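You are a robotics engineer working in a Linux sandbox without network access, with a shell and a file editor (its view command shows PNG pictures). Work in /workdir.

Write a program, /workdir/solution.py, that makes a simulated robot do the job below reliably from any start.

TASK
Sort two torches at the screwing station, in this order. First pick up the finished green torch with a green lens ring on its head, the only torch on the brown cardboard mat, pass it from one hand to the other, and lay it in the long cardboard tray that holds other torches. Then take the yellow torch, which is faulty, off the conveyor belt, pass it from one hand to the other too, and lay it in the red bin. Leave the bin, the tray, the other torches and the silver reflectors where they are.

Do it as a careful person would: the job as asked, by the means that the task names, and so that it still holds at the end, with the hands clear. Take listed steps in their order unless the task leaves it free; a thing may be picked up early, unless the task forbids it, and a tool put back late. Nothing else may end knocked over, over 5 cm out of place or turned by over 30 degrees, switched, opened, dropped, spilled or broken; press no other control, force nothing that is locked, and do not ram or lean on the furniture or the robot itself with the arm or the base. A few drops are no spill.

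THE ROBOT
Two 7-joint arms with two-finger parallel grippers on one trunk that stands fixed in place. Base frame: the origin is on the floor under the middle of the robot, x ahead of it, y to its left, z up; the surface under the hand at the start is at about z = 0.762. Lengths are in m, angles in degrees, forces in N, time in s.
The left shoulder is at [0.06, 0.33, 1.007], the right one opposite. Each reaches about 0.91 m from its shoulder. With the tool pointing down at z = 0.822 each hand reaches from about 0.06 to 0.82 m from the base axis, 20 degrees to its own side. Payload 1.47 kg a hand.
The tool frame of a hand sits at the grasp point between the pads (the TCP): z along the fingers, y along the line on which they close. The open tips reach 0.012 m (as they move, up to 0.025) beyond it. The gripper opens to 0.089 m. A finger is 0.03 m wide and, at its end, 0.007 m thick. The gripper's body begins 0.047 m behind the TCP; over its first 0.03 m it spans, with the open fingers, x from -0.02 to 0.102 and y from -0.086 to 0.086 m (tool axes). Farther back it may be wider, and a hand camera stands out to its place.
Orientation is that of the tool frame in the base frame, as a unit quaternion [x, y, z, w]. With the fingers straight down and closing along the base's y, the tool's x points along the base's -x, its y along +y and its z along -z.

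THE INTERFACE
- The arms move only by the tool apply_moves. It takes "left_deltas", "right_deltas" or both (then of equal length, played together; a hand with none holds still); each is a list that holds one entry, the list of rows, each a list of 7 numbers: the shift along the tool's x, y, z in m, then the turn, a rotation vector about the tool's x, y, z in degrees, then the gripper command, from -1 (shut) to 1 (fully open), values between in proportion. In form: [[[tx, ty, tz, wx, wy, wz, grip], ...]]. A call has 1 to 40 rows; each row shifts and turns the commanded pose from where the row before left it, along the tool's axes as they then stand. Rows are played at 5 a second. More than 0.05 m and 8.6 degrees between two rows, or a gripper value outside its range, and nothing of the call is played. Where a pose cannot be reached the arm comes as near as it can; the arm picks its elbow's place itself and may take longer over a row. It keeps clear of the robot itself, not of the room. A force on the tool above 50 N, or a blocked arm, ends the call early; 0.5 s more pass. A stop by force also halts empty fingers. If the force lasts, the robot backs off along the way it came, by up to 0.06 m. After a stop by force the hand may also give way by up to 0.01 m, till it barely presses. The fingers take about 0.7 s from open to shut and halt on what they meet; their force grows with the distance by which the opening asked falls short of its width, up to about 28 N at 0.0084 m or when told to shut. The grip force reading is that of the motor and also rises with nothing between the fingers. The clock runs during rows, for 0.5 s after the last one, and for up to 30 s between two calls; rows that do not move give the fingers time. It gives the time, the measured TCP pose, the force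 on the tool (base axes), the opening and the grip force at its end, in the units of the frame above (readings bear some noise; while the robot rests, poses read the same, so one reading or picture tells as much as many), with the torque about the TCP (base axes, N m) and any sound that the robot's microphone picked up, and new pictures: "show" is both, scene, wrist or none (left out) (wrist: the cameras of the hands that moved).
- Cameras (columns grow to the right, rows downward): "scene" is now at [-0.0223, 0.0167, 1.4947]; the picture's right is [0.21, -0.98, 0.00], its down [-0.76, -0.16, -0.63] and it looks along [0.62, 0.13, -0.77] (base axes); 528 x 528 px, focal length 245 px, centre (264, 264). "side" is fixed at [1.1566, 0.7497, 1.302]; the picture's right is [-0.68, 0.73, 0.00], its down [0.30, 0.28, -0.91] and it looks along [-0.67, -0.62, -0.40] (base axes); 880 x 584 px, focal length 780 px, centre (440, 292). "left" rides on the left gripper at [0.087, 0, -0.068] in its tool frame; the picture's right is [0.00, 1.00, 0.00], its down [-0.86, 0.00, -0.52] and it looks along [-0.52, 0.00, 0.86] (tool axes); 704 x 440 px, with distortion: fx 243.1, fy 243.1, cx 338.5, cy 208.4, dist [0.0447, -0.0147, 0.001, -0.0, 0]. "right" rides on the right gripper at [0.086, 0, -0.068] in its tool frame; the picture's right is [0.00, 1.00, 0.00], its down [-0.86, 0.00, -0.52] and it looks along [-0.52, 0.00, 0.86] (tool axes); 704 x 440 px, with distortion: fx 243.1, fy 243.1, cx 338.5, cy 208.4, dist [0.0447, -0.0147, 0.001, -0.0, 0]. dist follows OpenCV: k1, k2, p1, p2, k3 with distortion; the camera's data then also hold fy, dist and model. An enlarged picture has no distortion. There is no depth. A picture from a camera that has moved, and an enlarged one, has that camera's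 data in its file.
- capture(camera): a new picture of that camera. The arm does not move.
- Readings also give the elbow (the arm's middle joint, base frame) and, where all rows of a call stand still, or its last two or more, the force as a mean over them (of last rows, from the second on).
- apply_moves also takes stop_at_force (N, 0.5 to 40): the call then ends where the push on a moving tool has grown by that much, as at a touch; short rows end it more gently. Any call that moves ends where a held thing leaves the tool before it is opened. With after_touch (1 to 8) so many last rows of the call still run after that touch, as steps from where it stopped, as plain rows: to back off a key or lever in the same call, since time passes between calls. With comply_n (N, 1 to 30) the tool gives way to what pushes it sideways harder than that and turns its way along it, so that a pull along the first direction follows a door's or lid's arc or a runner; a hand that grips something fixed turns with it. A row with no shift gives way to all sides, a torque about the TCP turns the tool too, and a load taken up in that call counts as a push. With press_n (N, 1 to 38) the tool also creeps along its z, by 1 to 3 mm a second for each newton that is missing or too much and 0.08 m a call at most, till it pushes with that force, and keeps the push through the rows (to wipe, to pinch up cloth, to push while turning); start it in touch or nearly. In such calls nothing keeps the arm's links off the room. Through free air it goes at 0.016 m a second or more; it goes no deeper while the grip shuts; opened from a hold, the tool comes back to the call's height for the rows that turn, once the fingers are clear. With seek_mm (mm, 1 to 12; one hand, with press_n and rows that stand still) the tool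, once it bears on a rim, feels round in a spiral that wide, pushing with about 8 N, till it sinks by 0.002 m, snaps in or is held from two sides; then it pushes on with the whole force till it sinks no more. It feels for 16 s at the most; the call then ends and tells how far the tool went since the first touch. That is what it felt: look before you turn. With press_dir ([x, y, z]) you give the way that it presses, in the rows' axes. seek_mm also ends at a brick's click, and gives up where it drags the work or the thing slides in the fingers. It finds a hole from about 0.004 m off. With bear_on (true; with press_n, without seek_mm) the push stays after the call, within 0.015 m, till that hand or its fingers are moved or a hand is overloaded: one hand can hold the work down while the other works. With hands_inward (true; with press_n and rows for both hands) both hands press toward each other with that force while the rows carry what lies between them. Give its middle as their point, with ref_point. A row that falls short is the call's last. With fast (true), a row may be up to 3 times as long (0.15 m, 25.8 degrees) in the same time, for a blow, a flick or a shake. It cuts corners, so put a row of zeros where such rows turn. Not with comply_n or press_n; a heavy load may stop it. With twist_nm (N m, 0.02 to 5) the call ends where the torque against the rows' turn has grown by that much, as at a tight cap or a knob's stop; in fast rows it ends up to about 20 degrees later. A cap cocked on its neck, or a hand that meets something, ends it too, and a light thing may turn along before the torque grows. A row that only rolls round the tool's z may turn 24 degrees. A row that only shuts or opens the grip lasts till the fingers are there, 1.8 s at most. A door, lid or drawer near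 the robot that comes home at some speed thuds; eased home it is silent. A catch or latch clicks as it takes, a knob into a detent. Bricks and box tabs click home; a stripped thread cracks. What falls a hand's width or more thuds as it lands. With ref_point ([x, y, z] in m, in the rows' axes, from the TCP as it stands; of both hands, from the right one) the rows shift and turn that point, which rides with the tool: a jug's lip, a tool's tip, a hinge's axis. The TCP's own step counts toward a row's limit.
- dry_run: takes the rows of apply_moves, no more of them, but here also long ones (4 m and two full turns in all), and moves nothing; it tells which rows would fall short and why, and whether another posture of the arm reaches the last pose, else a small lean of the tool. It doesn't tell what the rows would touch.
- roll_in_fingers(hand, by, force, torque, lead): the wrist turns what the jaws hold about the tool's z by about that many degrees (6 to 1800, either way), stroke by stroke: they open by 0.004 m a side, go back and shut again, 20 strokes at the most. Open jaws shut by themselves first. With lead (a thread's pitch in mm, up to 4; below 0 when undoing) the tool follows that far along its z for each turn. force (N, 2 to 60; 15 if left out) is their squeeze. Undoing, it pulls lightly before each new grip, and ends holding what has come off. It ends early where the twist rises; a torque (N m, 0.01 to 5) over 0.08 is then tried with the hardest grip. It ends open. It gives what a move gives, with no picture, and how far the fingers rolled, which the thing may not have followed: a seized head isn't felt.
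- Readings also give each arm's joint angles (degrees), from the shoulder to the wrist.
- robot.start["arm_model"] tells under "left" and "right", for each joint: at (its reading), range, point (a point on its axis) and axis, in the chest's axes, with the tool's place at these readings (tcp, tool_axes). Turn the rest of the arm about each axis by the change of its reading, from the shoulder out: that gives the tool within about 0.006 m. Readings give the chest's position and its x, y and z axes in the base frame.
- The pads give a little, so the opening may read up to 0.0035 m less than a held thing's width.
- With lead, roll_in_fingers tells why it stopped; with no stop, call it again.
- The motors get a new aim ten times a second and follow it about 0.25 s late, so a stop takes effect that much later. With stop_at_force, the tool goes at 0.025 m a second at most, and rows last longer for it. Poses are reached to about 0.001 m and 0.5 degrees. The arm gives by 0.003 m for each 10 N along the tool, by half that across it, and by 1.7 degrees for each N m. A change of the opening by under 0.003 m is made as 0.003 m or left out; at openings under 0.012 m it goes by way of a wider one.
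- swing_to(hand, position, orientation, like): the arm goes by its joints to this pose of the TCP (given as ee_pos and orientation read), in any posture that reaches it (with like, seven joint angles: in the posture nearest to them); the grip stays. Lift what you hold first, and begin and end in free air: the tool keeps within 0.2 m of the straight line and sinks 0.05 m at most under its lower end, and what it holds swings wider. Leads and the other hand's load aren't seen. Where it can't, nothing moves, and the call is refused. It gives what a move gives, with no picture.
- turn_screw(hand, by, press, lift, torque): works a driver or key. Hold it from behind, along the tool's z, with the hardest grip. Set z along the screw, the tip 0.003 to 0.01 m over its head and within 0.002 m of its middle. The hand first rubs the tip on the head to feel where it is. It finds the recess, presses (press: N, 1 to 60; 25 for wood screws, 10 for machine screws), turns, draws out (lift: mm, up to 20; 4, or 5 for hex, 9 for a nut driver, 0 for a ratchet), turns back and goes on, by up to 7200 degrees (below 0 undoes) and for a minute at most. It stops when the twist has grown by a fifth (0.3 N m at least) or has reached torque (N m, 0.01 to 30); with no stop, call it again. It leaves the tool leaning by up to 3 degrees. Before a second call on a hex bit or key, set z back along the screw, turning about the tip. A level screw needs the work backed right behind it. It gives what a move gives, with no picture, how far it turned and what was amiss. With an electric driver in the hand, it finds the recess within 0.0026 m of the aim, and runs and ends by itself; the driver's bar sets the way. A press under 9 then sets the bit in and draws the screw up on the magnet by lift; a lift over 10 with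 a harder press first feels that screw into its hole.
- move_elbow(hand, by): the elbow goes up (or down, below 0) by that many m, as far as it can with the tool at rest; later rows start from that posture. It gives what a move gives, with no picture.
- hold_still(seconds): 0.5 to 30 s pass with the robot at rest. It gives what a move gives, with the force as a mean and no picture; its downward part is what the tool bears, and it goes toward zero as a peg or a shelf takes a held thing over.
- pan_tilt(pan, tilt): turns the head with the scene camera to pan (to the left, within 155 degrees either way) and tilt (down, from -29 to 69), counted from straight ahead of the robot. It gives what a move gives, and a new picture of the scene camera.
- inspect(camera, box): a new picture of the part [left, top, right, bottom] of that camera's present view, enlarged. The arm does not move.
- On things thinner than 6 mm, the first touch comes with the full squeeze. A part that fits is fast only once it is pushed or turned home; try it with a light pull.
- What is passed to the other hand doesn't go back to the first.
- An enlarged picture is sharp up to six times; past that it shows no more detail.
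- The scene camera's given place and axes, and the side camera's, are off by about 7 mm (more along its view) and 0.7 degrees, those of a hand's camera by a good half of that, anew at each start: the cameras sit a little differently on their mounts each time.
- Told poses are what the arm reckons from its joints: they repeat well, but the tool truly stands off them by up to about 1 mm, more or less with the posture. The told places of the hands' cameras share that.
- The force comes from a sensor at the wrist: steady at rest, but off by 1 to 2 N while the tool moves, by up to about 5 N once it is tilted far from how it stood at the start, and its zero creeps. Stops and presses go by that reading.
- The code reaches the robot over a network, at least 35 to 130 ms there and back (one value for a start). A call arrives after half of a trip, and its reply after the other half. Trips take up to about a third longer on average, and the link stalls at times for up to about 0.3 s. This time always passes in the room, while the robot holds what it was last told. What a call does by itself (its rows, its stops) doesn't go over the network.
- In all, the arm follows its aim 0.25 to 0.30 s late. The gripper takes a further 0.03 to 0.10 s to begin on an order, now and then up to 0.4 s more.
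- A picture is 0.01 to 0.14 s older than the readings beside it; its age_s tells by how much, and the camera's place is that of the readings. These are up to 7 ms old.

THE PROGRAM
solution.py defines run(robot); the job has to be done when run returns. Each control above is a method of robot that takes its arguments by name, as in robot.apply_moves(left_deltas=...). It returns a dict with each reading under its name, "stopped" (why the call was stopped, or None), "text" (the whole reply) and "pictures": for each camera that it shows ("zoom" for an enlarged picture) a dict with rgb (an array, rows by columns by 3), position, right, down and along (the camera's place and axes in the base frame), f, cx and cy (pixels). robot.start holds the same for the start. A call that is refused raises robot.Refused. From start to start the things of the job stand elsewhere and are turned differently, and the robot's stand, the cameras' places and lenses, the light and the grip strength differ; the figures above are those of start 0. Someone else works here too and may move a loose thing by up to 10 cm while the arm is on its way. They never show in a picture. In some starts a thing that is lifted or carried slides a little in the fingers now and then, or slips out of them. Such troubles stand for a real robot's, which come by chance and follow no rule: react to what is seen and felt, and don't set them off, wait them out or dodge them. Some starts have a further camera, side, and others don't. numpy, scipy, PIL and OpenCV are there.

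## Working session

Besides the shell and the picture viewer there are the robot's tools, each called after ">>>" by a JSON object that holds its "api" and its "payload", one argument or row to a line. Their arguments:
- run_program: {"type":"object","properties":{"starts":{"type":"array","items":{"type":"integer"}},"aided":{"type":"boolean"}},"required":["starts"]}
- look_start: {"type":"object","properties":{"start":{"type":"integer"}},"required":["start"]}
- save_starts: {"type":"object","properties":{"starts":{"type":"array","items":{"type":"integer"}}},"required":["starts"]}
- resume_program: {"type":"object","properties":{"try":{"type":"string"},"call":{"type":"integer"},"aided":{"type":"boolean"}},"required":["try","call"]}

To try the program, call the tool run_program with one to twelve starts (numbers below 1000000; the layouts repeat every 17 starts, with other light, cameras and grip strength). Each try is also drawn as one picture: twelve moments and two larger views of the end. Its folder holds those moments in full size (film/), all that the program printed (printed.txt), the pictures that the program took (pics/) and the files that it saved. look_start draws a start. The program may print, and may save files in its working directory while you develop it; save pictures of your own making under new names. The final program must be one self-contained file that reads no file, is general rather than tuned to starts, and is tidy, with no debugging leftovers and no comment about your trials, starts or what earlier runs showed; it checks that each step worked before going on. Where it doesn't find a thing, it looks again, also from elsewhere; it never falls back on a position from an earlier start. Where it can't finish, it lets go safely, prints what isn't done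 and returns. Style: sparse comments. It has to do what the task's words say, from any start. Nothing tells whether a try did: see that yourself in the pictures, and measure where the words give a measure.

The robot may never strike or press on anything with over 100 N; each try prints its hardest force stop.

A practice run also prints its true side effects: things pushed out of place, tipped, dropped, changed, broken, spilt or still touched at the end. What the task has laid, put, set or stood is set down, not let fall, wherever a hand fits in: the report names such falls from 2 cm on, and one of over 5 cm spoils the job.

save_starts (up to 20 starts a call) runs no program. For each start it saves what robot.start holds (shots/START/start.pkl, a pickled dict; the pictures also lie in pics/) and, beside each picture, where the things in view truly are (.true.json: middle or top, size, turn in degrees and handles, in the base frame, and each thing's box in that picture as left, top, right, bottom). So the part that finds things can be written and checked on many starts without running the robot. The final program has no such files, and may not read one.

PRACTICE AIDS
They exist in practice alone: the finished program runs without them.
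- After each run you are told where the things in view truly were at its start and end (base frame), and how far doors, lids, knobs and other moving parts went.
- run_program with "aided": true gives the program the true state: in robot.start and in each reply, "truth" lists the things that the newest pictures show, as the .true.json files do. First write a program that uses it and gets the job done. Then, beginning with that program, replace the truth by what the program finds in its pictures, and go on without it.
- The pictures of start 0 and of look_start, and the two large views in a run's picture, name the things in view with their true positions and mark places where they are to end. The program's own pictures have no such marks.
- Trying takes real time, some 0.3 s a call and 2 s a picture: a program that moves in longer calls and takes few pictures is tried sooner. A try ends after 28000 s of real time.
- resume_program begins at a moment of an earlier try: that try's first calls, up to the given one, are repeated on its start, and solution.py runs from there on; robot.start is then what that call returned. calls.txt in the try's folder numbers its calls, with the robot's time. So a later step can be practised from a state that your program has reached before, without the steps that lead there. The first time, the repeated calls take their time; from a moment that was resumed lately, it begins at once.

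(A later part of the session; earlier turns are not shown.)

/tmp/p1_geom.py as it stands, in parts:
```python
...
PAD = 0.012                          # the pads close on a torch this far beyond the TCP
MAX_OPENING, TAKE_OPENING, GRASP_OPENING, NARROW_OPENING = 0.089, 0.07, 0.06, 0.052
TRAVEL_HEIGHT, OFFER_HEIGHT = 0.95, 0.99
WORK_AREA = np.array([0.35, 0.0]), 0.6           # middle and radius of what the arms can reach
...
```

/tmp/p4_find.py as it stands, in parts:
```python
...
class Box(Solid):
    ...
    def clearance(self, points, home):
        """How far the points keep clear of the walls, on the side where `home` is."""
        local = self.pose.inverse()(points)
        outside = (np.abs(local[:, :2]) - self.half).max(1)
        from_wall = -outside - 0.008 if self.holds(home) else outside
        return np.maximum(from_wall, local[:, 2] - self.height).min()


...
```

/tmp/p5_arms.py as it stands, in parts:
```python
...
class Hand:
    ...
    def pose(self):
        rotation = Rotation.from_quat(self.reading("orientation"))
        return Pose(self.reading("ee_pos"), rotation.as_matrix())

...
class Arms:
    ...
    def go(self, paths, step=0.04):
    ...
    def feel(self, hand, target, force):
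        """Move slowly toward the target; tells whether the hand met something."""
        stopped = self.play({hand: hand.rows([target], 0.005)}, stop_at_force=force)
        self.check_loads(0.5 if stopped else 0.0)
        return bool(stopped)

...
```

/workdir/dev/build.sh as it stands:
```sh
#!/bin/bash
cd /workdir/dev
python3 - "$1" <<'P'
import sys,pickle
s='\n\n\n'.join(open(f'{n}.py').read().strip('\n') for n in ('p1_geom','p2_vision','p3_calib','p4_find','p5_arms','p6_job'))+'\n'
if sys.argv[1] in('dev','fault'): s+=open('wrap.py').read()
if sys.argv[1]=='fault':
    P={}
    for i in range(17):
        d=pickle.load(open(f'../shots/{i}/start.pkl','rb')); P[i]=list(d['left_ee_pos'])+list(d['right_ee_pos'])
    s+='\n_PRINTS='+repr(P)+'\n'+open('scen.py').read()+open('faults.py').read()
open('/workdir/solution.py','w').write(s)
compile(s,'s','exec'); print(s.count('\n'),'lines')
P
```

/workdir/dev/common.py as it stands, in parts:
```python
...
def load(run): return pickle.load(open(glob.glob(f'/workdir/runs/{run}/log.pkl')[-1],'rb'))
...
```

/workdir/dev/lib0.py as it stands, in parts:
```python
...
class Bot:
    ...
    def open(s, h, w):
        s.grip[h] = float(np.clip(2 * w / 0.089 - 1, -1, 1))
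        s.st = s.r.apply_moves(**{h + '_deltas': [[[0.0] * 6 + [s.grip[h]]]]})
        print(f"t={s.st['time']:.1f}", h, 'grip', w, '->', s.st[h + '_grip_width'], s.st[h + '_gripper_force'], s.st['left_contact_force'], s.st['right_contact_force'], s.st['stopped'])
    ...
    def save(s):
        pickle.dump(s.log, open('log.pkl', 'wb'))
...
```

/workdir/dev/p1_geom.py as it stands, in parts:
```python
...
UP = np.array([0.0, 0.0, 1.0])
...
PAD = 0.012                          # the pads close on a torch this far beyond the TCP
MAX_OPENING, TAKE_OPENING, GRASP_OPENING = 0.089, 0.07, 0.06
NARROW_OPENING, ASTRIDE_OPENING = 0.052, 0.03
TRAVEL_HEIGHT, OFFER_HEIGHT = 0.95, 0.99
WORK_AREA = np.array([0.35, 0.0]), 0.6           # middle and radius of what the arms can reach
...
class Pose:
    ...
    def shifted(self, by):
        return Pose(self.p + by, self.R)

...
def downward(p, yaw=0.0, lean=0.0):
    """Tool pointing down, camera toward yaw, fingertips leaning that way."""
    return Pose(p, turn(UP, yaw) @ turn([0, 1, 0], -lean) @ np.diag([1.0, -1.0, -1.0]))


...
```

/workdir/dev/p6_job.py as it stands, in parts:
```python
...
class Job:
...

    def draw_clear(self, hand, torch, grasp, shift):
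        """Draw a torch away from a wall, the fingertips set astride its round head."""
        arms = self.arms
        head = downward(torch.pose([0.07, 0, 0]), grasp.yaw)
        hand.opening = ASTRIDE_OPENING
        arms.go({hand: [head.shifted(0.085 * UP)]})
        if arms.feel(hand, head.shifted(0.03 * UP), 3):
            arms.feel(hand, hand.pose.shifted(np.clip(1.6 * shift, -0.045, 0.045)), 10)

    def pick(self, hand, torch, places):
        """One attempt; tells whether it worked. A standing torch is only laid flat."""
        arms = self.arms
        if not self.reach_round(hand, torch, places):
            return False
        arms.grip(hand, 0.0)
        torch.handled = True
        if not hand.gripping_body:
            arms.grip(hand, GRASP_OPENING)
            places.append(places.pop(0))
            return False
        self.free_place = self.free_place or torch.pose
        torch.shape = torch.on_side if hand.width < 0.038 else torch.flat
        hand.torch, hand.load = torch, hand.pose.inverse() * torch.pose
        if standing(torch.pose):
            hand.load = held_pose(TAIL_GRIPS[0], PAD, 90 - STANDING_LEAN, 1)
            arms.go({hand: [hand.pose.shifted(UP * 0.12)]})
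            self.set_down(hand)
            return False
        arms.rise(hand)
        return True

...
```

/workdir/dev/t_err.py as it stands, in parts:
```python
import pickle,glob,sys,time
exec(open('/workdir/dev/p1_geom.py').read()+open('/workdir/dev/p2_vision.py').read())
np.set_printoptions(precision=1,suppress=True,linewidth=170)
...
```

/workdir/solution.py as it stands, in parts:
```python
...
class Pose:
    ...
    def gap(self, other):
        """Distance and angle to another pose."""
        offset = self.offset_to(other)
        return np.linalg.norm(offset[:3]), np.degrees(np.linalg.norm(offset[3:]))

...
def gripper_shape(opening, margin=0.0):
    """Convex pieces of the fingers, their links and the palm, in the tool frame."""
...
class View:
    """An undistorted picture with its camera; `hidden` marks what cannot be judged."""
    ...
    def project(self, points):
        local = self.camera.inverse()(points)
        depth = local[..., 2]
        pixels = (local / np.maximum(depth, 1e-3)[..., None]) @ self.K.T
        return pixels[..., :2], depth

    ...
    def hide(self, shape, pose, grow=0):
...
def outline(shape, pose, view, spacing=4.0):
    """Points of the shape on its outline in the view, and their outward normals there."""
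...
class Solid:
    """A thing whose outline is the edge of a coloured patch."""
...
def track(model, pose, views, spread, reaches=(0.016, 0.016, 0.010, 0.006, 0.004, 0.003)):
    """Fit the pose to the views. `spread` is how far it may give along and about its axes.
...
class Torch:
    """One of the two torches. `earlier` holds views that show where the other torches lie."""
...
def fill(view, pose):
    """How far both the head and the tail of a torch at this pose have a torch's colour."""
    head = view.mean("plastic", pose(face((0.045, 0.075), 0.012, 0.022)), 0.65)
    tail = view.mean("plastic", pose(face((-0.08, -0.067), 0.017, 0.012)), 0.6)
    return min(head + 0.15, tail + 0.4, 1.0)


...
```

```bash
cd /workdir; awk '/FAULT pushed/{f=1} f' runs/018_start4/log.txt | grep -v " pic " | cut -c1-150 | sed -n 12,75p; awk '/FAULT pushed/{f=1} f' runs/018_start5/log.txt | grep -v " pic " | cut -c1-150 | sed -n 12,36p
```

```text
    still_there [ 0.473 -0.062  0.782] yaw 3 err [-2.  1. -3.] -0.6
#35 t=35.0 3 r [ 0.542 -0.059  0.873] [ 30  21   0 105   0  53  26] w 0.03 F [0.0, 0.1, -0.2] 
#36 t=37.2 11 r [ 0.542 -0.058  0.843] [ 32  24  -3 107   1  49  25] w 0.03 F [-0.3, -0.2, 0.1] stopped in row 8 (right hand): the force on the tool c
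#37 t=38.2 hold_still l [0.42 0.22 1.06] [ 22 -29  -2 132  -6  66  22] w 0.0888 F [-0.4, -0.3, 0.0] 
#37 t=38.2 hold_still r [ 0.543 -0.058  0.843] [ 32  24  -3 107   1  49  25] w 0.03 F [-0.3, -0.2, 0.0] 
#38 t=40.9 10 r [ 0.539 -0.012  0.845] [ 35  27  -2 101   1  52  30] w 0.03 F [-1.2, -0.5, 3.4] 
    draw_clear
#39 t=42.5 5 r [ 0.538 -0.013  0.948] [35 21 -1 93  0 66 30] w 0.03 F [-0.3, 0.1, -0.4] 
#40 t=44.4 6 r [ 0.413 -0.063  1.03 ] [ 39 -19   4 132 -17  52  52] w 0.0888 F [0.2, 0.2, -0.3] 
    follow green torch True [ 0.477 -0.064  0.785] yaw 5 err [ 1.  2. -0.] -0.2 share 1.00 89
    follow red bin True [ 0.414 -0.151  0.762] yaw 3 err [2. 2.] -0.1 share 1.00 112
#42 t=46.7 7 r [ 0.432 -0.067  0.863] [ 39   6  -3 129   1  46  30] w 0.0516 F [0.0, 0.2, 0.0] 
    still_there [ 0.473 -0.065  0.782] yaw 5 err [-3.  1. -3.] -0.3
#44 t=48.2 3 r [ 0.543 -0.06   0.874] [ 34  21  -5 105   2  54  23] w 0.0296 F [-0.5, 0.0, -0.4] 
#45 t=50.5 12 r [ 0.543 -0.059  0.843] [ 36  24  -7 107   4  49  22] w 0.0296 F [-0.2, 0.0, 0.4] stopped in row 9 (right hand): the force on the tool 
#46 t=51.6 hold_still l [0.42 0.22 1.06] [ 22 -29  -2 132  -6  66  22] w 0.0888 F [-0.3, -0.4, 0.1] 
#46 t=51.6 hold_still r [ 0.543 -0.059  0.843] [ 36  24  -7 107   4  49  22] w 0.0296 F [-0.3, 0.1, 0.0] 
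#47 t=54.2 10 r [ 0.538 -0.013  0.845] [ 38  27  -6 101   3  51  27] w 0.0296 F [-0.4, 0.7, 3.0] 
    draw_clear
#48 t=55.9 5 r [ 0.538 -0.014  0.949] [38 21 -6 93  2 66 27] w 0.0296 F [-0.2, 0.1, -0.4] 
#49 t=57.7 6 r [ 0.414 -0.066  1.03 ] [ 43 -19   0 132 -19  53  53] w 0.0888 F [0.1, -0.2, -0.4] 
    follow green torch False [ 0.473 -0.065  0.782] yaw 5 err [ -1. -16.  -5.] -3.3 share 0.21 90
    find green torch True [ 0.474 -0.048  0.789] yaw 10 err [0. 1. 2.] 2.4 share 0.84 91
    follow red bin True [ 0.414 -0.151  0.762] yaw 3 err [2. 2.] -0.2 share 1.00 113
#51 t=61.2 7 r [ 0.489 -0.045  0.872] [ 40  15  -7 115   2  50  21] w 0.0556 F [0.2, 0.2, -0.2] 
    still_there [ 0.473 -0.049  0.786] yaw 10 err [-1.  0. -1.] 2.4
#53 t=62.1 1 r [ 0.488 -0.046  0.86 ] [ 40  16  -7 116   2  48  22] w 0.0556 F [-0.1, 0.1, -0.1] 
#54 t=65.3 13 r [ 0.488 -0.045  0.798] [ 42  22  -8 118   5  40  19] w 0.0556 F [-0.3, 0.5, 0.1] 
    still_there [ 0.473 -0.049  0.782] yaw 10 err [-1. -0. -5.] 2.2
#56 t=67.0 1 r [ 0.488 -0.046  0.799] [ 42  22  -8 118   5  40  20] w 0.0456 F [-0.1, 0.0, -0.1] 
#57 t=69.1 7 r [ 0.489 -0.045  0.95 ] [ 42  10  -9 108   2  62  22] w 0.0456 F [0.4, 0.3, -1.9] 
#58 t=72.5 14 l [0.513 0.131 0.99 ] [ 33  23 -43 125  93 107 -52] w 0.07 F [-0.8, -0.9, 0.4] 
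#58 t=72.5 14 r [ 0.473 -0.049  0.991] [ 27  12 -23 133  96  91 -54] w 0.0456 F [-0.6, 0.5, -1.6] 
#61 t=74.0 hold_still l [0.513 0.131 0.99 ] [ 33  23 -43 125  93 107 -52] w 0.07 F [-0.9, -1.1, 0.0] 
#61 t=74.0 hold_still r [ 0.473 -0.049  0.99 ] [ 27  12 -23 133  97  91 -54] w 0.0456 F [-0.3, 0.5, -1.4] 
    hold right [15.206 11.818 -3.881  1.   ] [ 0.458 -0.036  0.989] yaw -4 err [ 0.  1. -1.] -2.0
#62 t=75.6 5 l [0.431 0.033 0.989] [ 43  10 -36 138  95  93 -55] w 0.07 F [-0.7, -0.7, -0.5] 
#65 t=77.1 hold_still l [0.431 0.033 0.989] [ 43   9 -36 138  95  93 -55] w 0.07 F [-0.8, -0.7, -0.4] 
#65 t=77.1 hold_still r [ 0.473 -0.049  0.99 ] [ 27  12 -23 133  97  91 -54] w 0.0456 F [-0.1, 0.3, -1.3] 
    hold right [15.206 11.818 -3.881  1.   ] [ 0.458 -0.036  0.989] yaw -4 err [ 0.  1. -1.] -2.0
#66 t=80.1 12 l [ 0.427 -0.023  0.99 ] [ 47  10 -31 136 103  87 -55] w 0.07 F [-1.2, -0.9, 0.4] 
#67 t=81.9 1 l [ 0.427 -0.022  0.99 ] [ 47  10 -31 136 103  87 -55] w 0.0444 F [-1.1, -1.1, -0.4] 
#68 t=83.0 1 r [ 0.473 -0.049  0.99 ] [ 27  12 -23 133  97  91 -54] w 0.0704 F [-0.1, 0.3, 0.0] 
#69 t=86.6 15 r [ 0.42 -0.22  1.06] [ 11 -30   7 132   0  65  17] w 0.0704 F [-0.3, 0.0, -0.5] 
#70 t=90.0 14 l [0.419 0.157 0.947] [ 33 -16  -6 138  -5  54  32] w 0.0444 F [-0.6, -0.3, -0.2] 
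#72 t=91.4 hold_still l [0.419 0.158 0.947] [ 33 -16  -6 138  -4  54  32] w 0.0444 F [-0.4, -0.3, -0.2] 
#72 t=91.4 hold_still r [ 0.42 -0.22  1.06] [ 11 -30   6 132   0  66  17] w 0.0704 F [-0.1, 0.1, -0.1] 
    hold left [-32.145  12.405  -0.011   1.   ] [0.452 0.159 0.937] yaw 2 err [0. 1. 0.] 6.8
    follow tray True [0.453 0.242 0.762] yaw 1 err [ 5. -7.] 0.3 share 0.53 136
#74 t=92.5 2 l [0.421 0.153 0.903] [ 33 -11  -6 141  -5  46  32] w 0.0444 F [-0.3, -0.4, -0.2] 
#76 t=93.9 hold_still l [0.421 0.153 0.903] [ 33 -11  -6 141  -5  46  32] w 0.0444 F [-0.6, -0.4, -0.1] 
#76 t=93.9 hold_still r [ 0.42 -0.22  1.06] [ 11 -30   6 132   0  66  17] w 0.0704 F [-0.1, 0.2, -0.2] 
    hold left [-32.145  12.405  -0.011   1.   ] [0.454 0.154 0.893] yaw 1 err [0. 0. 0.] 6.3
    follow tray True [0.445 0.25  0.762] yaw 1 err [-3.  1.] 0.2 share 0.49 96
#78 t=94.8 1 l [0.415 0.161 0.878] [ 32 -10  -6 145  -5  41  32] w 0.0444 F [-0.6, -0.1, 0.1] 
#79 t=99.0 24 l [0.413 0.161 0.803] [ 32   1  -6 149  -5  26  32] w 0.044 F [-0.1, 0.2, 0.8] stopped in row 18 (left hand): the force on the tool chan
#80 t=100.1 hold_still l [0.413 0.161 0.803] [ 32   1  -6 149  -5  26  32] w 0.044 F [-0.4, -0.1, 1.0] 
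#80 t=100.1 hold_still r [ 0.42 -0.22  1.06] [ 11 -30   6 132   0  66  17] w 0.0704 F [0.1, -0.1, -0.2] 
#81 t=101.3 1 l [0.412 0.161 0.803] [ 32   1  -6 149  -5  26  32] w 0.056 F [-0.7, -0.5, 0.1] 
#82 t=103.2 6 l [0.413 0.161 0.95 ] [ 31 -17  -4 138  -4  54  31] w 0.056 F [-0.1, -0.5, -0.1] 
#83 t=105.2 5 l [0.386 0.161 1.03 ] [ 31 -36   2 145 -13  54  39] w 0.0888 F [-0.2, -0.1, -0.4] 
    follow green torch True [0.445 0.16  0.797] yaw 1 err [-1. -1.  6.] 3.3 share 0.88 90
#85 t=106.7 4 l [0.42 0.22 1.06] [ 29 -30  -8 133  -9  66  25] w 0.0888 F [-0.6, -0.6, 0.3] 
    find yellow torch True [0.86  0.055 0.786] yaw 8 err [33. -1.  5.] 0.9 share 1.00 22
    still_there [0.472 0.015 0.782] yaw -3 err [-2. -0. -3.] 0.4
#35 t=35.8 3 r [0.542 0.011 0.873] [ 16  30  23  94 -14  59  46] w 0.0296 F [0.1, 0.2, -0.1] 
#36 t=38.1 12 r [0.542 0.011 0.843] [ 17  32  22  96 -15  54  47] w 0.0296 F [0.2, -0.1, 0.9] stopped in row 9 (right hand): the force on the tool cha
#37 t=39.2 hold_still l [0.42 0.22 1.06] [  7 -30  10 132   2  65  15] w 0.0888 F [0.3, 0.1, -0.2] 
#37 t=39.2 hold_still r [0.543 0.011 0.843] [ 17  32  22  96 -15  54  47] w 0.0296 F [0.1, -0.1, 0.3] 
#38 t=41.8 10 r [ 0.541 -0.033  0.845] [ 12  27  22 104 -13  51  43] w 0.0301 F [-0.4, 0.0, 4.2] 
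    draw_clear
#39 t=43.5 5 r [ 0.54  -0.034  0.948] [12 20 24 96 -9 65 40] w 0.0296 F [0.1, -0.5, -0.1] 
#40 t=45.3 6 r [0.413 0.015 1.03 ] [ 18  -9  30 120 -14  54  57] w 0.0888 F [-0.5, 0.3, 0.4] 
    follow green torch False [0.472 0.015 0.782] yaw -3 err [-1. 19. -5.] 0.4 share 0.27 88
    find green torch True [ 0.474 -0.001  0.788] yaw -6 err [1. 3. 1.] -2.7 share 0.82 90
    follow red bin True [ 0.414 -0.196  0.762] yaw 0 err [2. 4.] -0.7 share 0.86 108
#42 t=48.5 6 r [ 0.49  -0.003  0.871] [ 15  21  24 109 -10  52  50] w 0.0595 F [0.2, -0.6, 0.2] 
    still_there [ 0.473 -0.003  0.786] yaw -6 err [-0.  1. -1.] -3.2
#44 t=49.5 1 r [ 0.487 -0.004  0.858] [ 16  22  24 110 -11  51  50] w 0.0595 F [0.6, -0.2, -0.3] 
#45 t=52.7 12 r [ 0.488 -0.004  0.803] [ 17  27  22 112 -14  43  53] w 0.0595 F [-0.3, -1.3, 0.0] stopped in row 12 (right hand): the force on the too
#46 t=53.8 hold_still l [0.42 0.22 1.06] [  7 -30  10 132   2  65  15] w 0.0888 F [0.2, 0.3, 0.0] 
#46 t=53.8 hold_still r [ 0.489 -0.004  0.803] [ 17  27  22 112 -14  43  53] w 0.0595 F [-0.3, -1.2, 0.0] 
    still_there [ 0.472 -0.003  0.784] yaw -6 err [-1.  1. -3.] -3.2
#48 t=55.6 1 r [ 0.488 -0.004  0.804] [ 18  27  21 112 -14  44  54] w 0.0456 F [0.2, -0.4, 0.1] 
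#49 t=57.5 6 r [ 0.489 -0.004  0.949] [ 16  15  24 102  -7  64  49] w 0.0456 F [0.2, -0.1, -1.6] 
#50 t=60.9 14 l [0.513 0.178 0.99 ] [ 10  20 -26 123  84 105 -53] w 0.0701 F [0.3, -0.5, 0.1] 
#50 t=60.9 14 r [ 0.473 -0.003  0.991] [ -3  12  16 132  98  80 -55] w 0.0456 F [-0.2, 1.4, -1.4] 
#53 t=62.3 hold_still l [0.513 0.178 0.99 ] [ 10  20 -26 122  84 105 -53] w 0.0701 F [0.3, -0.6, 0.2] 
#53 t=62.3 hold_still r [ 0.472 -0.003  0.991] [ -3  12  16 132  98  80 -55] w 0.0456 F [0.0, 1.3, -1.4] 
```

```bash
cd /workdir; python3 - <<'P'
p='dev/p6_job.py'; s=open(p).read()
old=s[s.index("    def draw_clear("):s.index("    def pick(")]
new='''    def draw_clear(self, hand, torch, grasp, shift):
        """Draw a torch away from a wall, the fingertips set astride its round head."""
        arms = self.arms
        head = downward(torch.pose([0.07, 0, 0]), grasp.yaw)
        room = min(box.clearance(head.p[None], head.p) for box in self.boxes)
        hand.opening = np.clip(2 * (room - 0.011), 0.034, TAKE_OPENING)
        arms.go({hand: [head.shifted(0.085 * UP)]})
        arms.feel(hand, head.shifted(0.025 * UP), 3)
        arms.feel(hand, hand.pose.shifted(np.clip(1.6 * shift, -0.04, 0.04)), 10)

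'''
s=s.replace(old,new)
open(p,'w').write(s)
p='dev/p1_geom.py'; s=open(p).read()
new="MAX_OPENING, TAKE_OPENING, GRASP_OPENING, NARROW_OPENING = 0.089, 0.07, 0.06, 0.052\n"
old="MAX_OPENING, TAKE_OPENING, GRASP_OPENING = 0.089, 0.07, 0.06\nNARROW_OPENING, ASTRIDE_OPENING = 0.052, 0.03\n"
assert old in s
open(p,'w').write(s.replace(old,new))
P
dev/build.sh fault
```

```text
1404 lines
```

>>> {"api": "run_program", "payload": {
  "starts": [4,5,1],
  "aided": true
}}

```text
start 4: the program ran to its end; ended at 158 s after 114 calls; force stops 0; side effects: none; picture: runs/019_start4/film.png
truly, at the start (base frame, m): green-ringed torch middle [0.474, -0.035, 0.785], turned -90.0 degrees; cardboard tray top [0.448, 0.249, 0.766], turned -89.0 degrees; unscrewed torch middle [0.827, 0.056, 0.781], turned -83.0 degrees; red reject bin top [0.412, -0.15, 0.765], turned 94.0 degrees; reject bin middle [0.412, -0.15, 0.792], turned 94.0 degrees; screwdriver bit middle [0.393, -0.315, 0.781], turned to -0.0 degrees (shut 0.0, open 360.0); cardboard tray middle [0.448, 0.249, 0.795], turned -89.0 degrees; fitted reflector middle [0.541, -0.035, 0.788], turned -90.0 degrees; lens ring middle [0.554, -0.035, 0.793], turned -90.0 degrees; screw feeder middle [0.558, -0.358, 0.832], turned -94.0 degrees; screwed torch middle [0.436, 0.302, 0.787], turned 92.0 degrees; feeder power switch middle [0.621, -0.407, 0.904], turned to 12.0 degrees (shut -12.0, open 12.0); reflector middle [0.538, 0.3, 0.796], turned 17.0 degrees; screwed torch middle [0.459, 0.366, 0.787], turned 92.0 degrees; reflector middle [0.663, -0.208, 0.771], turned -68.0 degrees; reflector middle [0.538, 0.339, 0.8], turned -32.0 degrees
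truly, at the end (base frame, m): green-ringed torch middle [0.47, -0.032, 0.787], turned -74.0 degrees; cardboard tray top [0.448, 0.249, 0.766], turned -89.0 degrees; unscrewed torch middle [0.827, 0.056, 0.781], turned -83.0 degrees; red reject bin top [0.415, -0.158, 0.765], turned 91.0 degrees; cardboard tray middle [0.448, 0.249, 0.795], turned -89.0 degrees; screwed torch middle [0.436, 0.302, 0.787], turned 92.0 degrees; reject bin middle [0.415, -0.158, 0.792], turned 91.0 degrees; screwdriver bit middle [0.393, -0.315, 0.781], turned to -0.0 degrees (shut 0.0, open 360.0); reflector middle [0.538, 0.3, 0.796], turned 17.0 degrees; reflector middle [0.538, 0.339, 0.8], turned -32.0 degrees; screw middle [0.569, -0.38, 0.84], turned -133.0 degrees; screwed torch middle [0.459, 0.366, 0.787], turned 92.0 degrees; screw feeder middle [0.558, -0.358, 0.832], turned -94.0 degrees; feeder power switch middle [0.621, -0.407, 0.904], turned to 12.0 degrees (shut -12.0, open 12.0); screw middle [0.577, -0.385, 0.84], turned -174.0 degrees; screw middle [0.584, -0.382, 0.84], turned 121.0 degrees
truly, parts that move: screwdriver bit turns from 0 (shut) to 360 (open) degrees: -0 at the start, -0 to -0 on the way, -0 at the end; feeder power switch turns from -12 (shut) to 12 (open) degrees: 12 at the start, 12 to 12 on the way, 12 at the end; screwdriver lever turns from 0 (shut) to 4 (open) degrees: -0 at the start, -0 to -0 on the way, -0 at the end
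  FAULT pushed 0.02900000000000002
    draw_clear
    find green torch True [ 0.474 -0.046  0.79 ] yaw 9 err [1. 0. 3.] 2.9 share 0.84 91
    still_there None
    find green torch True [ 0.473 -0.046  0.791] yaw 9 err [0. 0. 4.] 2.9 share 0.85 91
  TRUTH moved reject bin [0.412, -0.152, 0.792] 93.0 [0.415, -0.158, 0.792] 91.0
    draw_clear
    find green torch True [ 0.47  -0.032  0.789] yaw 20 err [0. 0. 2.] 3.8 share 0.82 91
    still_there None
    find green torch True [ 0.471 -0.032  0.79 ] yaw 20 err [ 1. -0.  3.] 3.6 share 0.80 89
    still_there None
    find green torch True [ 0.47  -0.032  0.79 ] yaw 20 err [ 0. -0.  3.] 3.6 share 0.81 90
    still_there None
    find green torch True [ 0.471 -0.032  0.789] yaw 20 err [ 1. -0.  2.] 3.8 share 0.81 90
    still_there None
    find green torch True [ 0.47  -0.032  0.791] yaw 20 err [ 0. -0.  4.] 3.8 share 0.81 91
    still_there None
    find green torch True [ 0.471 -0.032  0.789] yaw 20 err [ 1. -0.  2.] 3.8 share 0.81 90
    still_there None
    find green torch True [ 0.47  -0.033  0.789] yaw 20 err [-0. -1.  2.] 3.7 share 0.81 90
    still_there None
    find green torch True [ 0.47  -0.032  0.791] yaw 20 err [ 0. -0.  4.] 3.8 share 0.82 92
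    still_there None
    find green torch True [ 0.47  -0.032  0.789] yaw 20 err [ 0. -0.  2.] 3.8 share 0.80 92
    still_there None
    find green torch True [ 0.471 -0.032  0.79 ] yaw 20 err [ 1. -0.  3.] 3.7 share 0.81 90
    still_there None
    find green torch True [ 0.47  -0.032  0.79 ] yaw 20 err [ 0. -0.  3.] 3.6 share 0.79 90
    still_there None
Stopped: the green torch could not be got into the tray.
Not done: the green torch is not laid in the tray.
Not done: the yellow torch is not laid in the red bin.
scenario 4 unused [] calls 114 pics 50 t 157.8

start 5: the program ran to its end; ended at 222 s after 157 calls; force stops 0; side effects: finished torch was dragged, not carried; picture: runs/019_start5/film.png
truly, at the start (base frame, m): green-ringed torch middle [0.474, -0.035, 0.785], turned -90.0 degrees; cardboard tray top [0.448, 0.249, 0.766], turned -89.0 degrees; unscrewed torch middle [0.827, 0.056, 0.781], turned -83.0 degrees; red reject bin top [0.412, -0.2, 0.765], turned 91.0 degrees; cardboard tray middle [0.448, 0.249, 0.795], turned -89.0 degrees; screwed torch middle [0.436, 0.302, 0.787], turned 92.0 degrees; reflector middle [0.538, 0.3, 0.796], turned 17.0 degrees; reflector middle [0.538, 0.339, 0.8], turned -32.0 degrees; screwed torch middle [0.459, 0.366, 0.787], turned 92.0 degrees; reflector middle [0.61, 0.254, 0.773], turned 50.0 degrees; reject bin middle [0.412, -0.2, 0.792], turned 91.0 degrees; reflector middle [0.538, 0.421, 0.823], turned -15.0 degrees; screwed torch middle [0.442, 0.416, 0.787], turned -89.0 degrees; fitted reflector middle [0.541, -0.035, 0.788], turned -90.0 degrees; lens ring middle [0.554, -0.035, 0.793], turned -90.0 degrees; screwdriver bit middle [0.393, -0.315, 0.781], turned to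 -0.0 degrees (shut 0.0, open 360.0)
truly, at the end (base frame, m): green-ringed torch middle [0.473, 0.016, 0.785], turned -93.0 degrees; cardboard tray top [0.448, 0.25, 0.766], turned -88.0 degrees; unscrewed torch middle [0.827, 0.056, 0.781], turned -83.0 degrees; red reject bin top [0.412, -0.2, 0.765], turned 91.0 degrees; reject bin middle [0.412, -0.2, 0.792], turned 91.0 degrees; cardboard tray middle [0.448, 0.25, 0.795], turned -88.0 degrees; screwed torch middle [0.437, 0.302, 0.787], turned 92.0 degrees; screwdriver bit middle [0.393, -0.315, 0.781], turned to -0.0 degrees (shut 0.0, open 360.0); reflector middle [0.537, 0.299, 0.795], turned 20.0 degrees; reflector middle [0.538, 0.339, 0.798], turned -36.0 degrees; screwed torch middle [0.459, 0.366, 0.787], turned 92.0 degrees; screw middle [0.569, -0.38, 0.84], turned -133.0 degrees; screw feeder middle [0.558, -0.358, 0.832], turned -94.0 degrees; feeder power switch middle [0.621, -0.407, 0.904], turned to 12.0 degrees (shut -12.0, open 12.0); screw middle [0.577, -0.385, 0.84], turned -174.0 degrees; screw middle [0.584, -0.382, 0.84], turned 121.0 degrees
truly, parts that move: screwdriver bit turns from 0 (shut) to 360 (open) degrees: -0 at the start, -0 to -0 on the way, -0 at the end; feeder power switch turns from -12 (shut) to 12 (open) degrees: 12 at the start, 12 to 12 on the way, 12 at the end; screwdriver lever turns from 0 (shut) to 4 (open) degrees: -0 at the start, -0 to -0 on the way, -0 at the end
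  FAULT pushed 0.05600000000000004
    draw_clear
    draw_clear
    draw_clear
    draw_clear
    draw_clear
    draw_clear
    draw_clear
    draw_clear
    draw_clear
    draw_clear
    draw_clear
    draw_clear
    draw_clear
    draw_clear
Stopped: the green torch could not be got into the tray.
Not done: the green torch is not laid in the tray.
Not done: the yellow torch is not laid in the red bin.
scenario 5 unused [] calls 157 pics 49 t 221.8

start 1: the program ran to its end; ended at 184 s after 130 calls; force stops 0; side effects: none; picture: runs/019_start1/film.png
truly, at the start (base frame, m): green-ringed torch middle [0.424, -0.085, 0.785], turned -90.0 degrees; cardboard tray top [0.379, 0.275, 0.765], turned 97.0 degrees; unscrewed torch middle [0.777, 0.006, 0.781], turned -83.0 degrees; red reject bin top [0.397, -0.236, 0.765], turned -86.0 degrees; reflector middle [0.613, -0.258, 0.771], turned -68.0 degrees; feeder power switch middle [0.571, -0.457, 0.904], turned to 12.0 degrees (shut -12.0, open 12.0); screwed torch middle [0.402, 0.11, 0.787], turned 97.0 degrees; reflector middle [0.307, 0.095, 0.822], turned 169.0 degrees; screwed torch middle [0.379, 0.158, 0.787], turned -83.0 degrees; screw feeder middle [0.508, -0.408, 0.832], turned -94.0 degrees; screw middle [0.433, -0.401, 0.849], turned -94.0 degrees; screw middle [0.428, -0.401, 0.849], turned -94.0 degrees; screwed torch middle [0.396, 0.224, 0.787], turned -83.0 degrees; lens ring middle [0.504, -0.085, 0.793], turned -90.0 degrees; screw middle [0.522, -0.441, 0.84], turned -118.0 degrees; fitted reflector middle [0.491, -0.085, 0.788], turned -90.0 degrees
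truly, at the end (base frame, m): green-ringed torch middle [0.37, 0.361, 0.79], turned 94.0 degrees; cardboard tray top [0.379, 0.275, 0.765], turned 97.0 degrees; unscrewed torch middle [0.398, -0.237, 0.789], turned 94.0 degrees; red reject bin top [0.398, -0.238, 0.765], turned -86.0 degrees; torch switch middle [0.419, -0.236, 0.809], slid to -0.0 (shut 0.0, open 0.005); screwed torch middle [0.396, 0.224, 0.787], turned -83.0 degrees; torch plug slider middle [0.335, -0.241, 0.795], slid to 0.0 (shut 0.0, open 0.016); reject bin middle [0.398, -0.238, 0.792], turned -86.0 degrees; screwed torch middle [0.379, 0.158, 0.787], turned -83.0 degrees; reflector middle [0.307, 0.095, 0.822], turned 169.0 degrees; cardboard tray middle [0.379, 0.275, 0.794], turned 97.0 degrees; reflector middle [0.295, 0.218, 0.794], turned -152.0 degrees; reflector middle [0.299, 0.178, 0.797], turned 147.0 degrees; screwed torch middle [0.402, 0.11, 0.787], turned 97.0 degrees; lens ring middle [0.45, 0.371, 0.793], turned 94.0 degrees; fitted reflector middle [0.436, 0.37, 0.789], turned 76.0 degrees
truly, parts that move: feeder power switch turns from -12 (shut) to 12 (open) degrees: 12 at the start, 12 to 12 on the way, 12 at the end; screwdriver bit turns from 0 (shut) to 360 (open) degrees: -0 at the start, -0 to -0 on the way, -0 at the end; green-ringed torch switch slides from 0 (shut) to 5 (open) mm: -0 at the start, -0 to -0 on the way, -0 at the end; green-ringed torch plug slider slides from 0 (shut) to 16 (open) mm: 0 at the start, 0 to 0 on the way, 0 at the end; screwdriver lever turns from 0 (shut) to 4 (open) degrees: -0 at the start, -0 to -0 on the way, -0 at the end; torch plug slider slides from 0 (shut) to 16 (open) mm: 0 at the start, 0 to 0 on the way, 0 at the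 end; torch switch slides from 0 (shut) to 5 (open) mm: 0 at the start, 0 to 0 on the way, -0 at the end
  FAULT pushed 0.059000000000000045
    draw_clear
    draw_clear
    draw_clear
    find green torch True [ 0.425 -0.131  0.791] yaw 12 err [0. 2. 4.] 2.4 share 0.81 86
scenario 1 unused [] calls 130 pics 52 t 183.5
```

```bash
cd /workdir; for s in 4 5 1; do echo == $s; awk '/FAULT pushed/{f=1} f' runs/019_start$s/log.txt | grep -v -e " pic " -e hold_still | cut -c1-120 | grep -B3 -A11 -m2 draw_clear | grep -v "follow red"; done
```

```text
== 4
#35 t=35.3 3 r [ 0.543 -0.059  0.874] [ 30  22  -1 105   1  54  24] w 0.034 F [-0.2, 0.2, -0.3] 
#36 t=37.8 13 r [ 0.543 -0.06   0.84 ] [ 32  24  -4 107   2  48  23] w 0.034 F [-0.2, 0.2, 0.7] stopped in row 9 (right 
#38 t=41.3 9 r [ 0.54  -0.018  0.843] [ 35  27  -2 102   1  51  28] w 0.0344 F [-0.3, -0.6, 5.8] 
    draw_clear
#39 t=42.9 5 r [ 0.539 -0.019  0.946] [35 20 -2 94  1 66 28] w 0.034 F [-0.3, 0.2, -0.4] 
#40 t=45.0 6 r [ 0.413 -0.064  1.031] [ 40 -19   3 132 -18  52  52] w 0.0888 F [-0.2, -0.3, 0.0] 
    follow green torch False [ 0.473 -0.065  0.782] yaw 5 err [ -0. -19.  -5.] -1.4 share 0.16 88
    find green torch True [ 0.474 -0.046  0.79 ] yaw 9 err [1. 0. 3.] 2.9 share 0.84 91
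#42 t=48.4 7 r [ 0.429 -0.053  0.868] [ 40   6  -4 127   1  47  28] w 0.052 F [0.1, 0.4, 0.1] 
    still_there None
#44 t=49.9 4 r [ 0.429 -0.053  0.95 ] [ 40   0  -3 120   0  60  28] w 0.052 F [-0.3, 0.1, -0.5] 
#45 t=51.9 5 r [ 0.414 -0.045  1.03 ] [ 43 -16   2 129 -19  53  55] w 0.0888 F [0.0, 0.1, -0.4] 
    follow green torch False [ 0.474 -0.046  0.79 ] yaw 9 err [1. 0. 3.] 2.9 share 0.84 91
    find green torch True [ 0.473 -0.046  0.791] yaw 9 err [0. 0. 4.] 2.9 share 0.85 91
--
#52 t=62.2 4 r [ 0.539 -0.036  0.873] [ 36  23  -5 103   2  54  22] w 0.07 F [0.2, 0.2, -0.3] 
#53 t=65.8 13 r [ 0.541 -0.035  0.812] [ 36  28  -4 105   3  46  21] w 0.07 F [0.1, 0.3, 0.1] 
#54 t=67.9 7 r [ 0.535 -0.004  0.811] [ 38  31  -4 102   3  47  24] w 0.07 F [-0.2, -0.3, -0.1] 
    draw_clear
#55 t=69.9 6 r [ 0.536 -0.004  0.951] [37 21 -4 92  1 66 25] w 0.07 F [-0.2, 0.2, -0.3] 
#56 t=71.9 6 r [ 0.411 -0.047  1.03 ] [ 44 -17   2 130 -18  53  54] w 0.0888 F [0.1, 0.2, -0.7] 
    follow green torch False [ 0.471 -0.047  0.785] yaw 9 err [  1. -15.  -2.] -7.2 share 0.35 91
    find green torch True [ 0.47  -0.032  0.789] yaw 20 err [0. 0. 2.] 3.8 share 0.82 91
#58 t=75.8 8 r [ 0.429 -0.048  0.868] [ 44   7  -6 126   1  47  18] w 0.058 F [0.0, 0.3, -0.1] 
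    still_there None
#60 t=77.3 4 r [ 0.429 -0.048  0.95 ] [ 43   0  -6 120   0  60  18] w 0.058 F [-0.3, 0.2, -0.6] 
#61 t=79.6 6 r [ 0.41  -0.031  1.03 ] [ 47 -15   0 128 -20  53  57] w 0.0888 F [-0.1, 0.0, -0.4] 
    follow green torch False [ 0.47  -0.032  0.789] yaw 20 err [0. 0. 2.] 3.8 share 0.81 89
    find green torch True [ 0.471 -0.032  0.79 ] yaw 20 err [ 1. -0.  3.] 3.6 share 0.80 89
== 5
#35 t=35.7 3 r [0.542 0.012 0.873] [ 16  31  24  94 -14  59  46] w 0.0547 F [0.1, -0.1, 0.0] 
#36 t=37.9 13 r [0.542 0.012 0.844] [ 16  33  23  96 -15  55  47] w 0.0547 F [-0.2, -0.6, 0.7] stopped in row 8 (right h
#38 t=41.4 9 r [ 0.54  -0.028  0.845] [ 12  28  23 103 -13  52  43] w 0.0547 F [0.0, -0.1, 0.1] 
    draw_clear
#39 t=43.0 5 r [ 0.54  -0.028  0.95 ] [11 21 25 95 -9 66 41] w 0.0547 F [0.4, -0.4, -0.2] 
#40 t=45.3 6 r [0.412 0.016 1.03 ] [ 18  -9  31 120 -15  54  57] w 0.0888 F [-0.5, 0.3, 0.3] 
    follow green torch True [0.475 0.017 0.783] yaw -3 err [ 1.  1. -2.] 0.4 share 1.00 88
#42 t=47.8 7 r [0.43  0.02  0.863] [ 18  16  27 117 -10  49  53] w 0.0515 F [-0.1, -0.4, 0.2] 
    still_there [0.472 0.015 0.782] yaw -3 err [-2. -1. -3.] 0.4
#44 t=49.3 3 r [0.542 0.012 0.873] [ 17  30  22  94 -13  59  46] w 0.0547 F [0.3, -0.1, -0.1] 
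#45 t=51.5 13 r [0.542 0.012 0.844] [ 16  33  24  96 -15  54  47] w 0.0547 F [0.3, -0.9, 0.8] stopped in row 8 (right ha
#47 t=55.0 9 r [ 0.54  -0.029  0.844] [ 12  28  23 103 -14  52  43] w 0.0547 F [0.1, -0.3, -0.2] 
    draw_clear
#48 t=56.6 5 r [ 0.54  -0.028  0.95 ] [11 21 25 95 -9 66 41] w 0.0547 F [0.4, -0.4, -0.4] 
#49 t=58.8 6 r [0.412 0.016 1.03 ] [ 18  -9  31 120 -15  54  57] w 0.0888 F [-0.2, 0.0, 0.1] 
    follow green torch True [0.475 0.018 0.783] yaw -3 err [ 1.  2. -2.] 0.5 share 1.00 88
#51 t=61.5 7 r [0.43  0.021 0.862] [ 18  17  27 116 -10  49  53] w 0.0515 F [0.1, -0.1, 0.0] 
    still_there [0.471 0.016 0.781] yaw -2 err [-3.  0. -4.] 0.5
#53 t=62.8 3 r [0.541 0.012 0.872] [ 17  30  23  94 -13  58  46] w 0.0515 F [0.6, -0.4, 0.1] 
#54 t=65.0 13 r [0.542 0.013 0.845] [ 16  33  24  96 -15  55  48] w 0.0515 F [0.1, -0.7, 0.6] stopped in row 8 (right ha
#56 t=68.5 9 r [ 0.54  -0.028  0.845] [ 12  28  24 102 -14  52  44] w 0.0515 F [0.2, -0.3, -0.1] 
    draw_clear
#57 t=70.1 5 r [ 0.539 -0.028  0.95 ] [ 11  21  25  95 -10  66  41] w 0.0515 F [-0.4, -0.3, -0.3] 
== 1
#35 t=38.2 3 r [ 0.494 -0.137  0.876] [-101  -14  122  124   15   50    8] w 0.0397 F [-0.2, 0.0, 0.4] 
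#36 t=40.9 13 r [ 0.495 -0.138  0.837] [-103  -19  126  125   22   45    4] w 0.04 F [0.0, 0.1, 1.4] stopped in row 10 (
#38 t=44.2 9 r [ 0.495 -0.114  0.843] [-101  -21  125  123   23   47    6] w 0.04 F [-0.8, -0.5, 2.0] stopped in row 8 (
    draw_clear
#40 t=47.0 5 r [ 0.494 -0.114  0.95 ] [-92  -8 116 116   8  61  17] w 0.0397 F [-0.4, 0.5, -0.5] 
#41 t=49.5 6 r [ 0.365 -0.142  1.029] [-104   44  152  144  -40   67   66] w 0.0883 F [0.7, 0.2, -0.4] 
    follow green torch True [ 0.428 -0.146  0.785] yaw 9 err [1. 3. 0.] -0.4 share 1.00 87
#43 t=52.2 7 r [ 0.383 -0.154  0.863] [-87  22 116 145 -26  49  40] w 0.0515 F [-0.4, 0.1, -0.1] 
    still_there [ 0.427 -0.148  0.784] yaw 8 err [-0.  1. -1.] -0.5
#45 t=54.0 3 r [ 0.496 -0.137  0.876] [-40  19  67 123 -22  52  31] w 0.0384 F [-0.6, 0.1, 0.0] 
#46 t=56.6 13 r [ 0.496 -0.137  0.839] [-34  23  61 124 -28  47  35] w 0.0384 F [-0.5, 0.1, -0.1] stopped in row 10 (rig
#48 t=60.0 9 r [ 0.492 -0.11   0.845] [-30  23  60 122 -28  48  39] w 0.0387 F [0.1, 0.1, 1.2] stopped in row 8 (right h
    draw_clear
#50 t=63.0 5 r [ 0.492 -0.11   0.95 ] [-42  11  72 116 -12  61  28] w 0.0384 F [-0.2, 0.0, 0.3] 
#51 t=65.5 6 r [ 0.368 -0.148  1.03 ] [-17 -54  42 145  31  61   6] w 0.0883 F [0.5, 0.2, -0.2] 
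    follow green torch True [ 0.429 -0.148  0.785] yaw 9 err [1. 3. 0.] -0.1 share 1.00 87
#53 t=68.2 7 r [ 0.385 -0.155  0.864] [-32 -20  60 145  23  47   2] w 0.0515 F [-0.4, 0.1, 0.2] 
    still_there [ 0.427 -0.15   0.783] yaw 9 err [-1.  1. -2.] -0.2
#55 t=69.9 3 r [ 0.497 -0.14   0.875] [-38  18  65 123 -21  51  30] w 0.0344 F [-0.3, 0.2, 0.1] 
#56 t=72.4 13 r [ 0.496 -0.14   0.84 ] [-33  22  59 124 -26  47  34] w 0.0344 F [-0.6, 0.2, 0.2] stopped in row 9 (right
#58 t=76.0 9 r [ 0.489 -0.1    0.844] [-27  23  58 122 -27  48  39] w 0.0352 F [1.1, -0.7, 5.6] 
    draw_clear
#59 t=77.7 5 r [ 0.489 -0.1    0.947] [-38  11  70 115 -12  61  28] w 0.0344 F [-0.3, -0.4, 0.0] 
```

```bash
cd /workdir; cp dev/bak3/p6_pinch.py dev/p6_job.py; dev/build.sh final; cat > dev/t_roll.py <<'P'
import pickle,sys,numpy as np,cv2
sys.path.insert(0,'/workdir')
import solution as S
from solution import *
from PIL import Image
L=pickle.load(open('/workdir/runs/019_start4/log.pkl','rb'))
def mkview(e):
    v=View(e['pic']); h=e['cam']; v.camera=v.camera*Pose(*e['fix'][h])
    tool=Pose(e['st'][h+'_ee_pos'],Rotation.from_quat(e['st'][h+'_orientation']).as_matrix())
    v.hide(gripper_shape(e['st'][h+'_grip_width'],0.002),tool); return v
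t=Torch('green',[],[]); t.handled=True
ims=[]
for i,e in enumerate(L):
    if 22<i<33 and e['cam']=='right':
        v=mkview(e); p=Pose(*e['poses']['green torch'])
        for nm,sh in (('flat',t.flat),('side',t.on_side)):
            q,share,count=track(Solid(sh,'casing'),p,[v],[0.03,0.03,0.012,0.5,8,15])
            print(i,e['tag'][-12:],nm,np.round(q.p,3),'share %.2f n %d fill %.2f gap %.3f'%(share,count,fill(v,q),q.gap(p)[0]))
        if i in (29,30):
            im=v.rgb.astype(np.uint8).copy()
            for x,y in v.project(p(outline(t.flat,p,v)[0]))[0]: cv2.circle(im,(int(x),int(y)),1,(255,0,255),-1)
            ims.append(im)
Image.fromarray(np.hstack(ims)).save('/tmp/r.png')
P
python3 dev/t_roll.py
```

```text
1235 lines
23 rt/look_over flat [ 0.475 -0.058  0.787] share 0.36 n 88 fill 0.75 gap 0.008
23 rt/look_over side [ 0.475 -0.049  0.788] share 0.74 n 89 fill 1.00 gap 0.017
24 still_there flat [ 0.45  -0.052  0.766] share 0.48 n 143 fill 0.85 gap 0.034
24 still_there side [ 0.471 -0.053  0.768] share 0.52 n 128 fill 1.00 gap 0.024
25 rt/look_over flat [ 0.473 -0.046  0.793] share 0.85 n 91 fill 1.00 gap 0.003
25 rt/look_over side [ 0.474 -0.049  0.79 ] share 0.75 n 91 fill 1.00 gap 0.003
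26 still_there flat [ 0.471 -0.047  0.785] share 0.61 n 143 fill 1.00 gap 0.006
26 still_there side [ 0.46  -0.056  0.761] share 0.49 n 134 fill 0.96 gap 0.034
27 rt/look_over flat [ 0.474 -0.044  0.787] share 0.45 n 89 fill 0.76 gap 0.004
27 rt/look_over side [ 0.472 -0.035  0.788] share 0.72 n 90 fill 1.00 gap 0.013
28 still_there flat [ 0.489 -0.038  0.732] share 0.57 n 108 fill 1.00 gap 0.061
28 still_there side [ 0.468 -0.04   0.774] share 0.54 n 134 fill 1.00 gap 0.018
29 rt/look_over flat [ 0.47  -0.032  0.791] share 0.81 n 90 fill 1.00 gap 0.002
29 rt/look_over side [ 0.472 -0.035  0.79 ] share 0.73 n 91 fill 1.00 gap 0.004
30 still_there flat [ 0.434 -0.045  0.762] share 0.16 n 159 fill 0.21 gap 0.047
30 still_there side [ 0.468 -0.039  0.771] share 0.55 n 132 fill 1.00 gap 0.020
31 rt/look_over flat [ 0.47  -0.032  0.791] share 0.82 n 92 fill 1.00 gap 0.001
31 rt/look_over side [ 0.472 -0.035  0.789] share 0.74 n 90 fill 1.00 gap 0.003
32 still_there flat [ 0.47  -0.033  0.791] share 0.58 n 143 fill 1.00 gap 0.002
32 still_there side [ 0.456 -0.046  0.765] share 0.48 n 139 fill 0.93 gap 0.032
```

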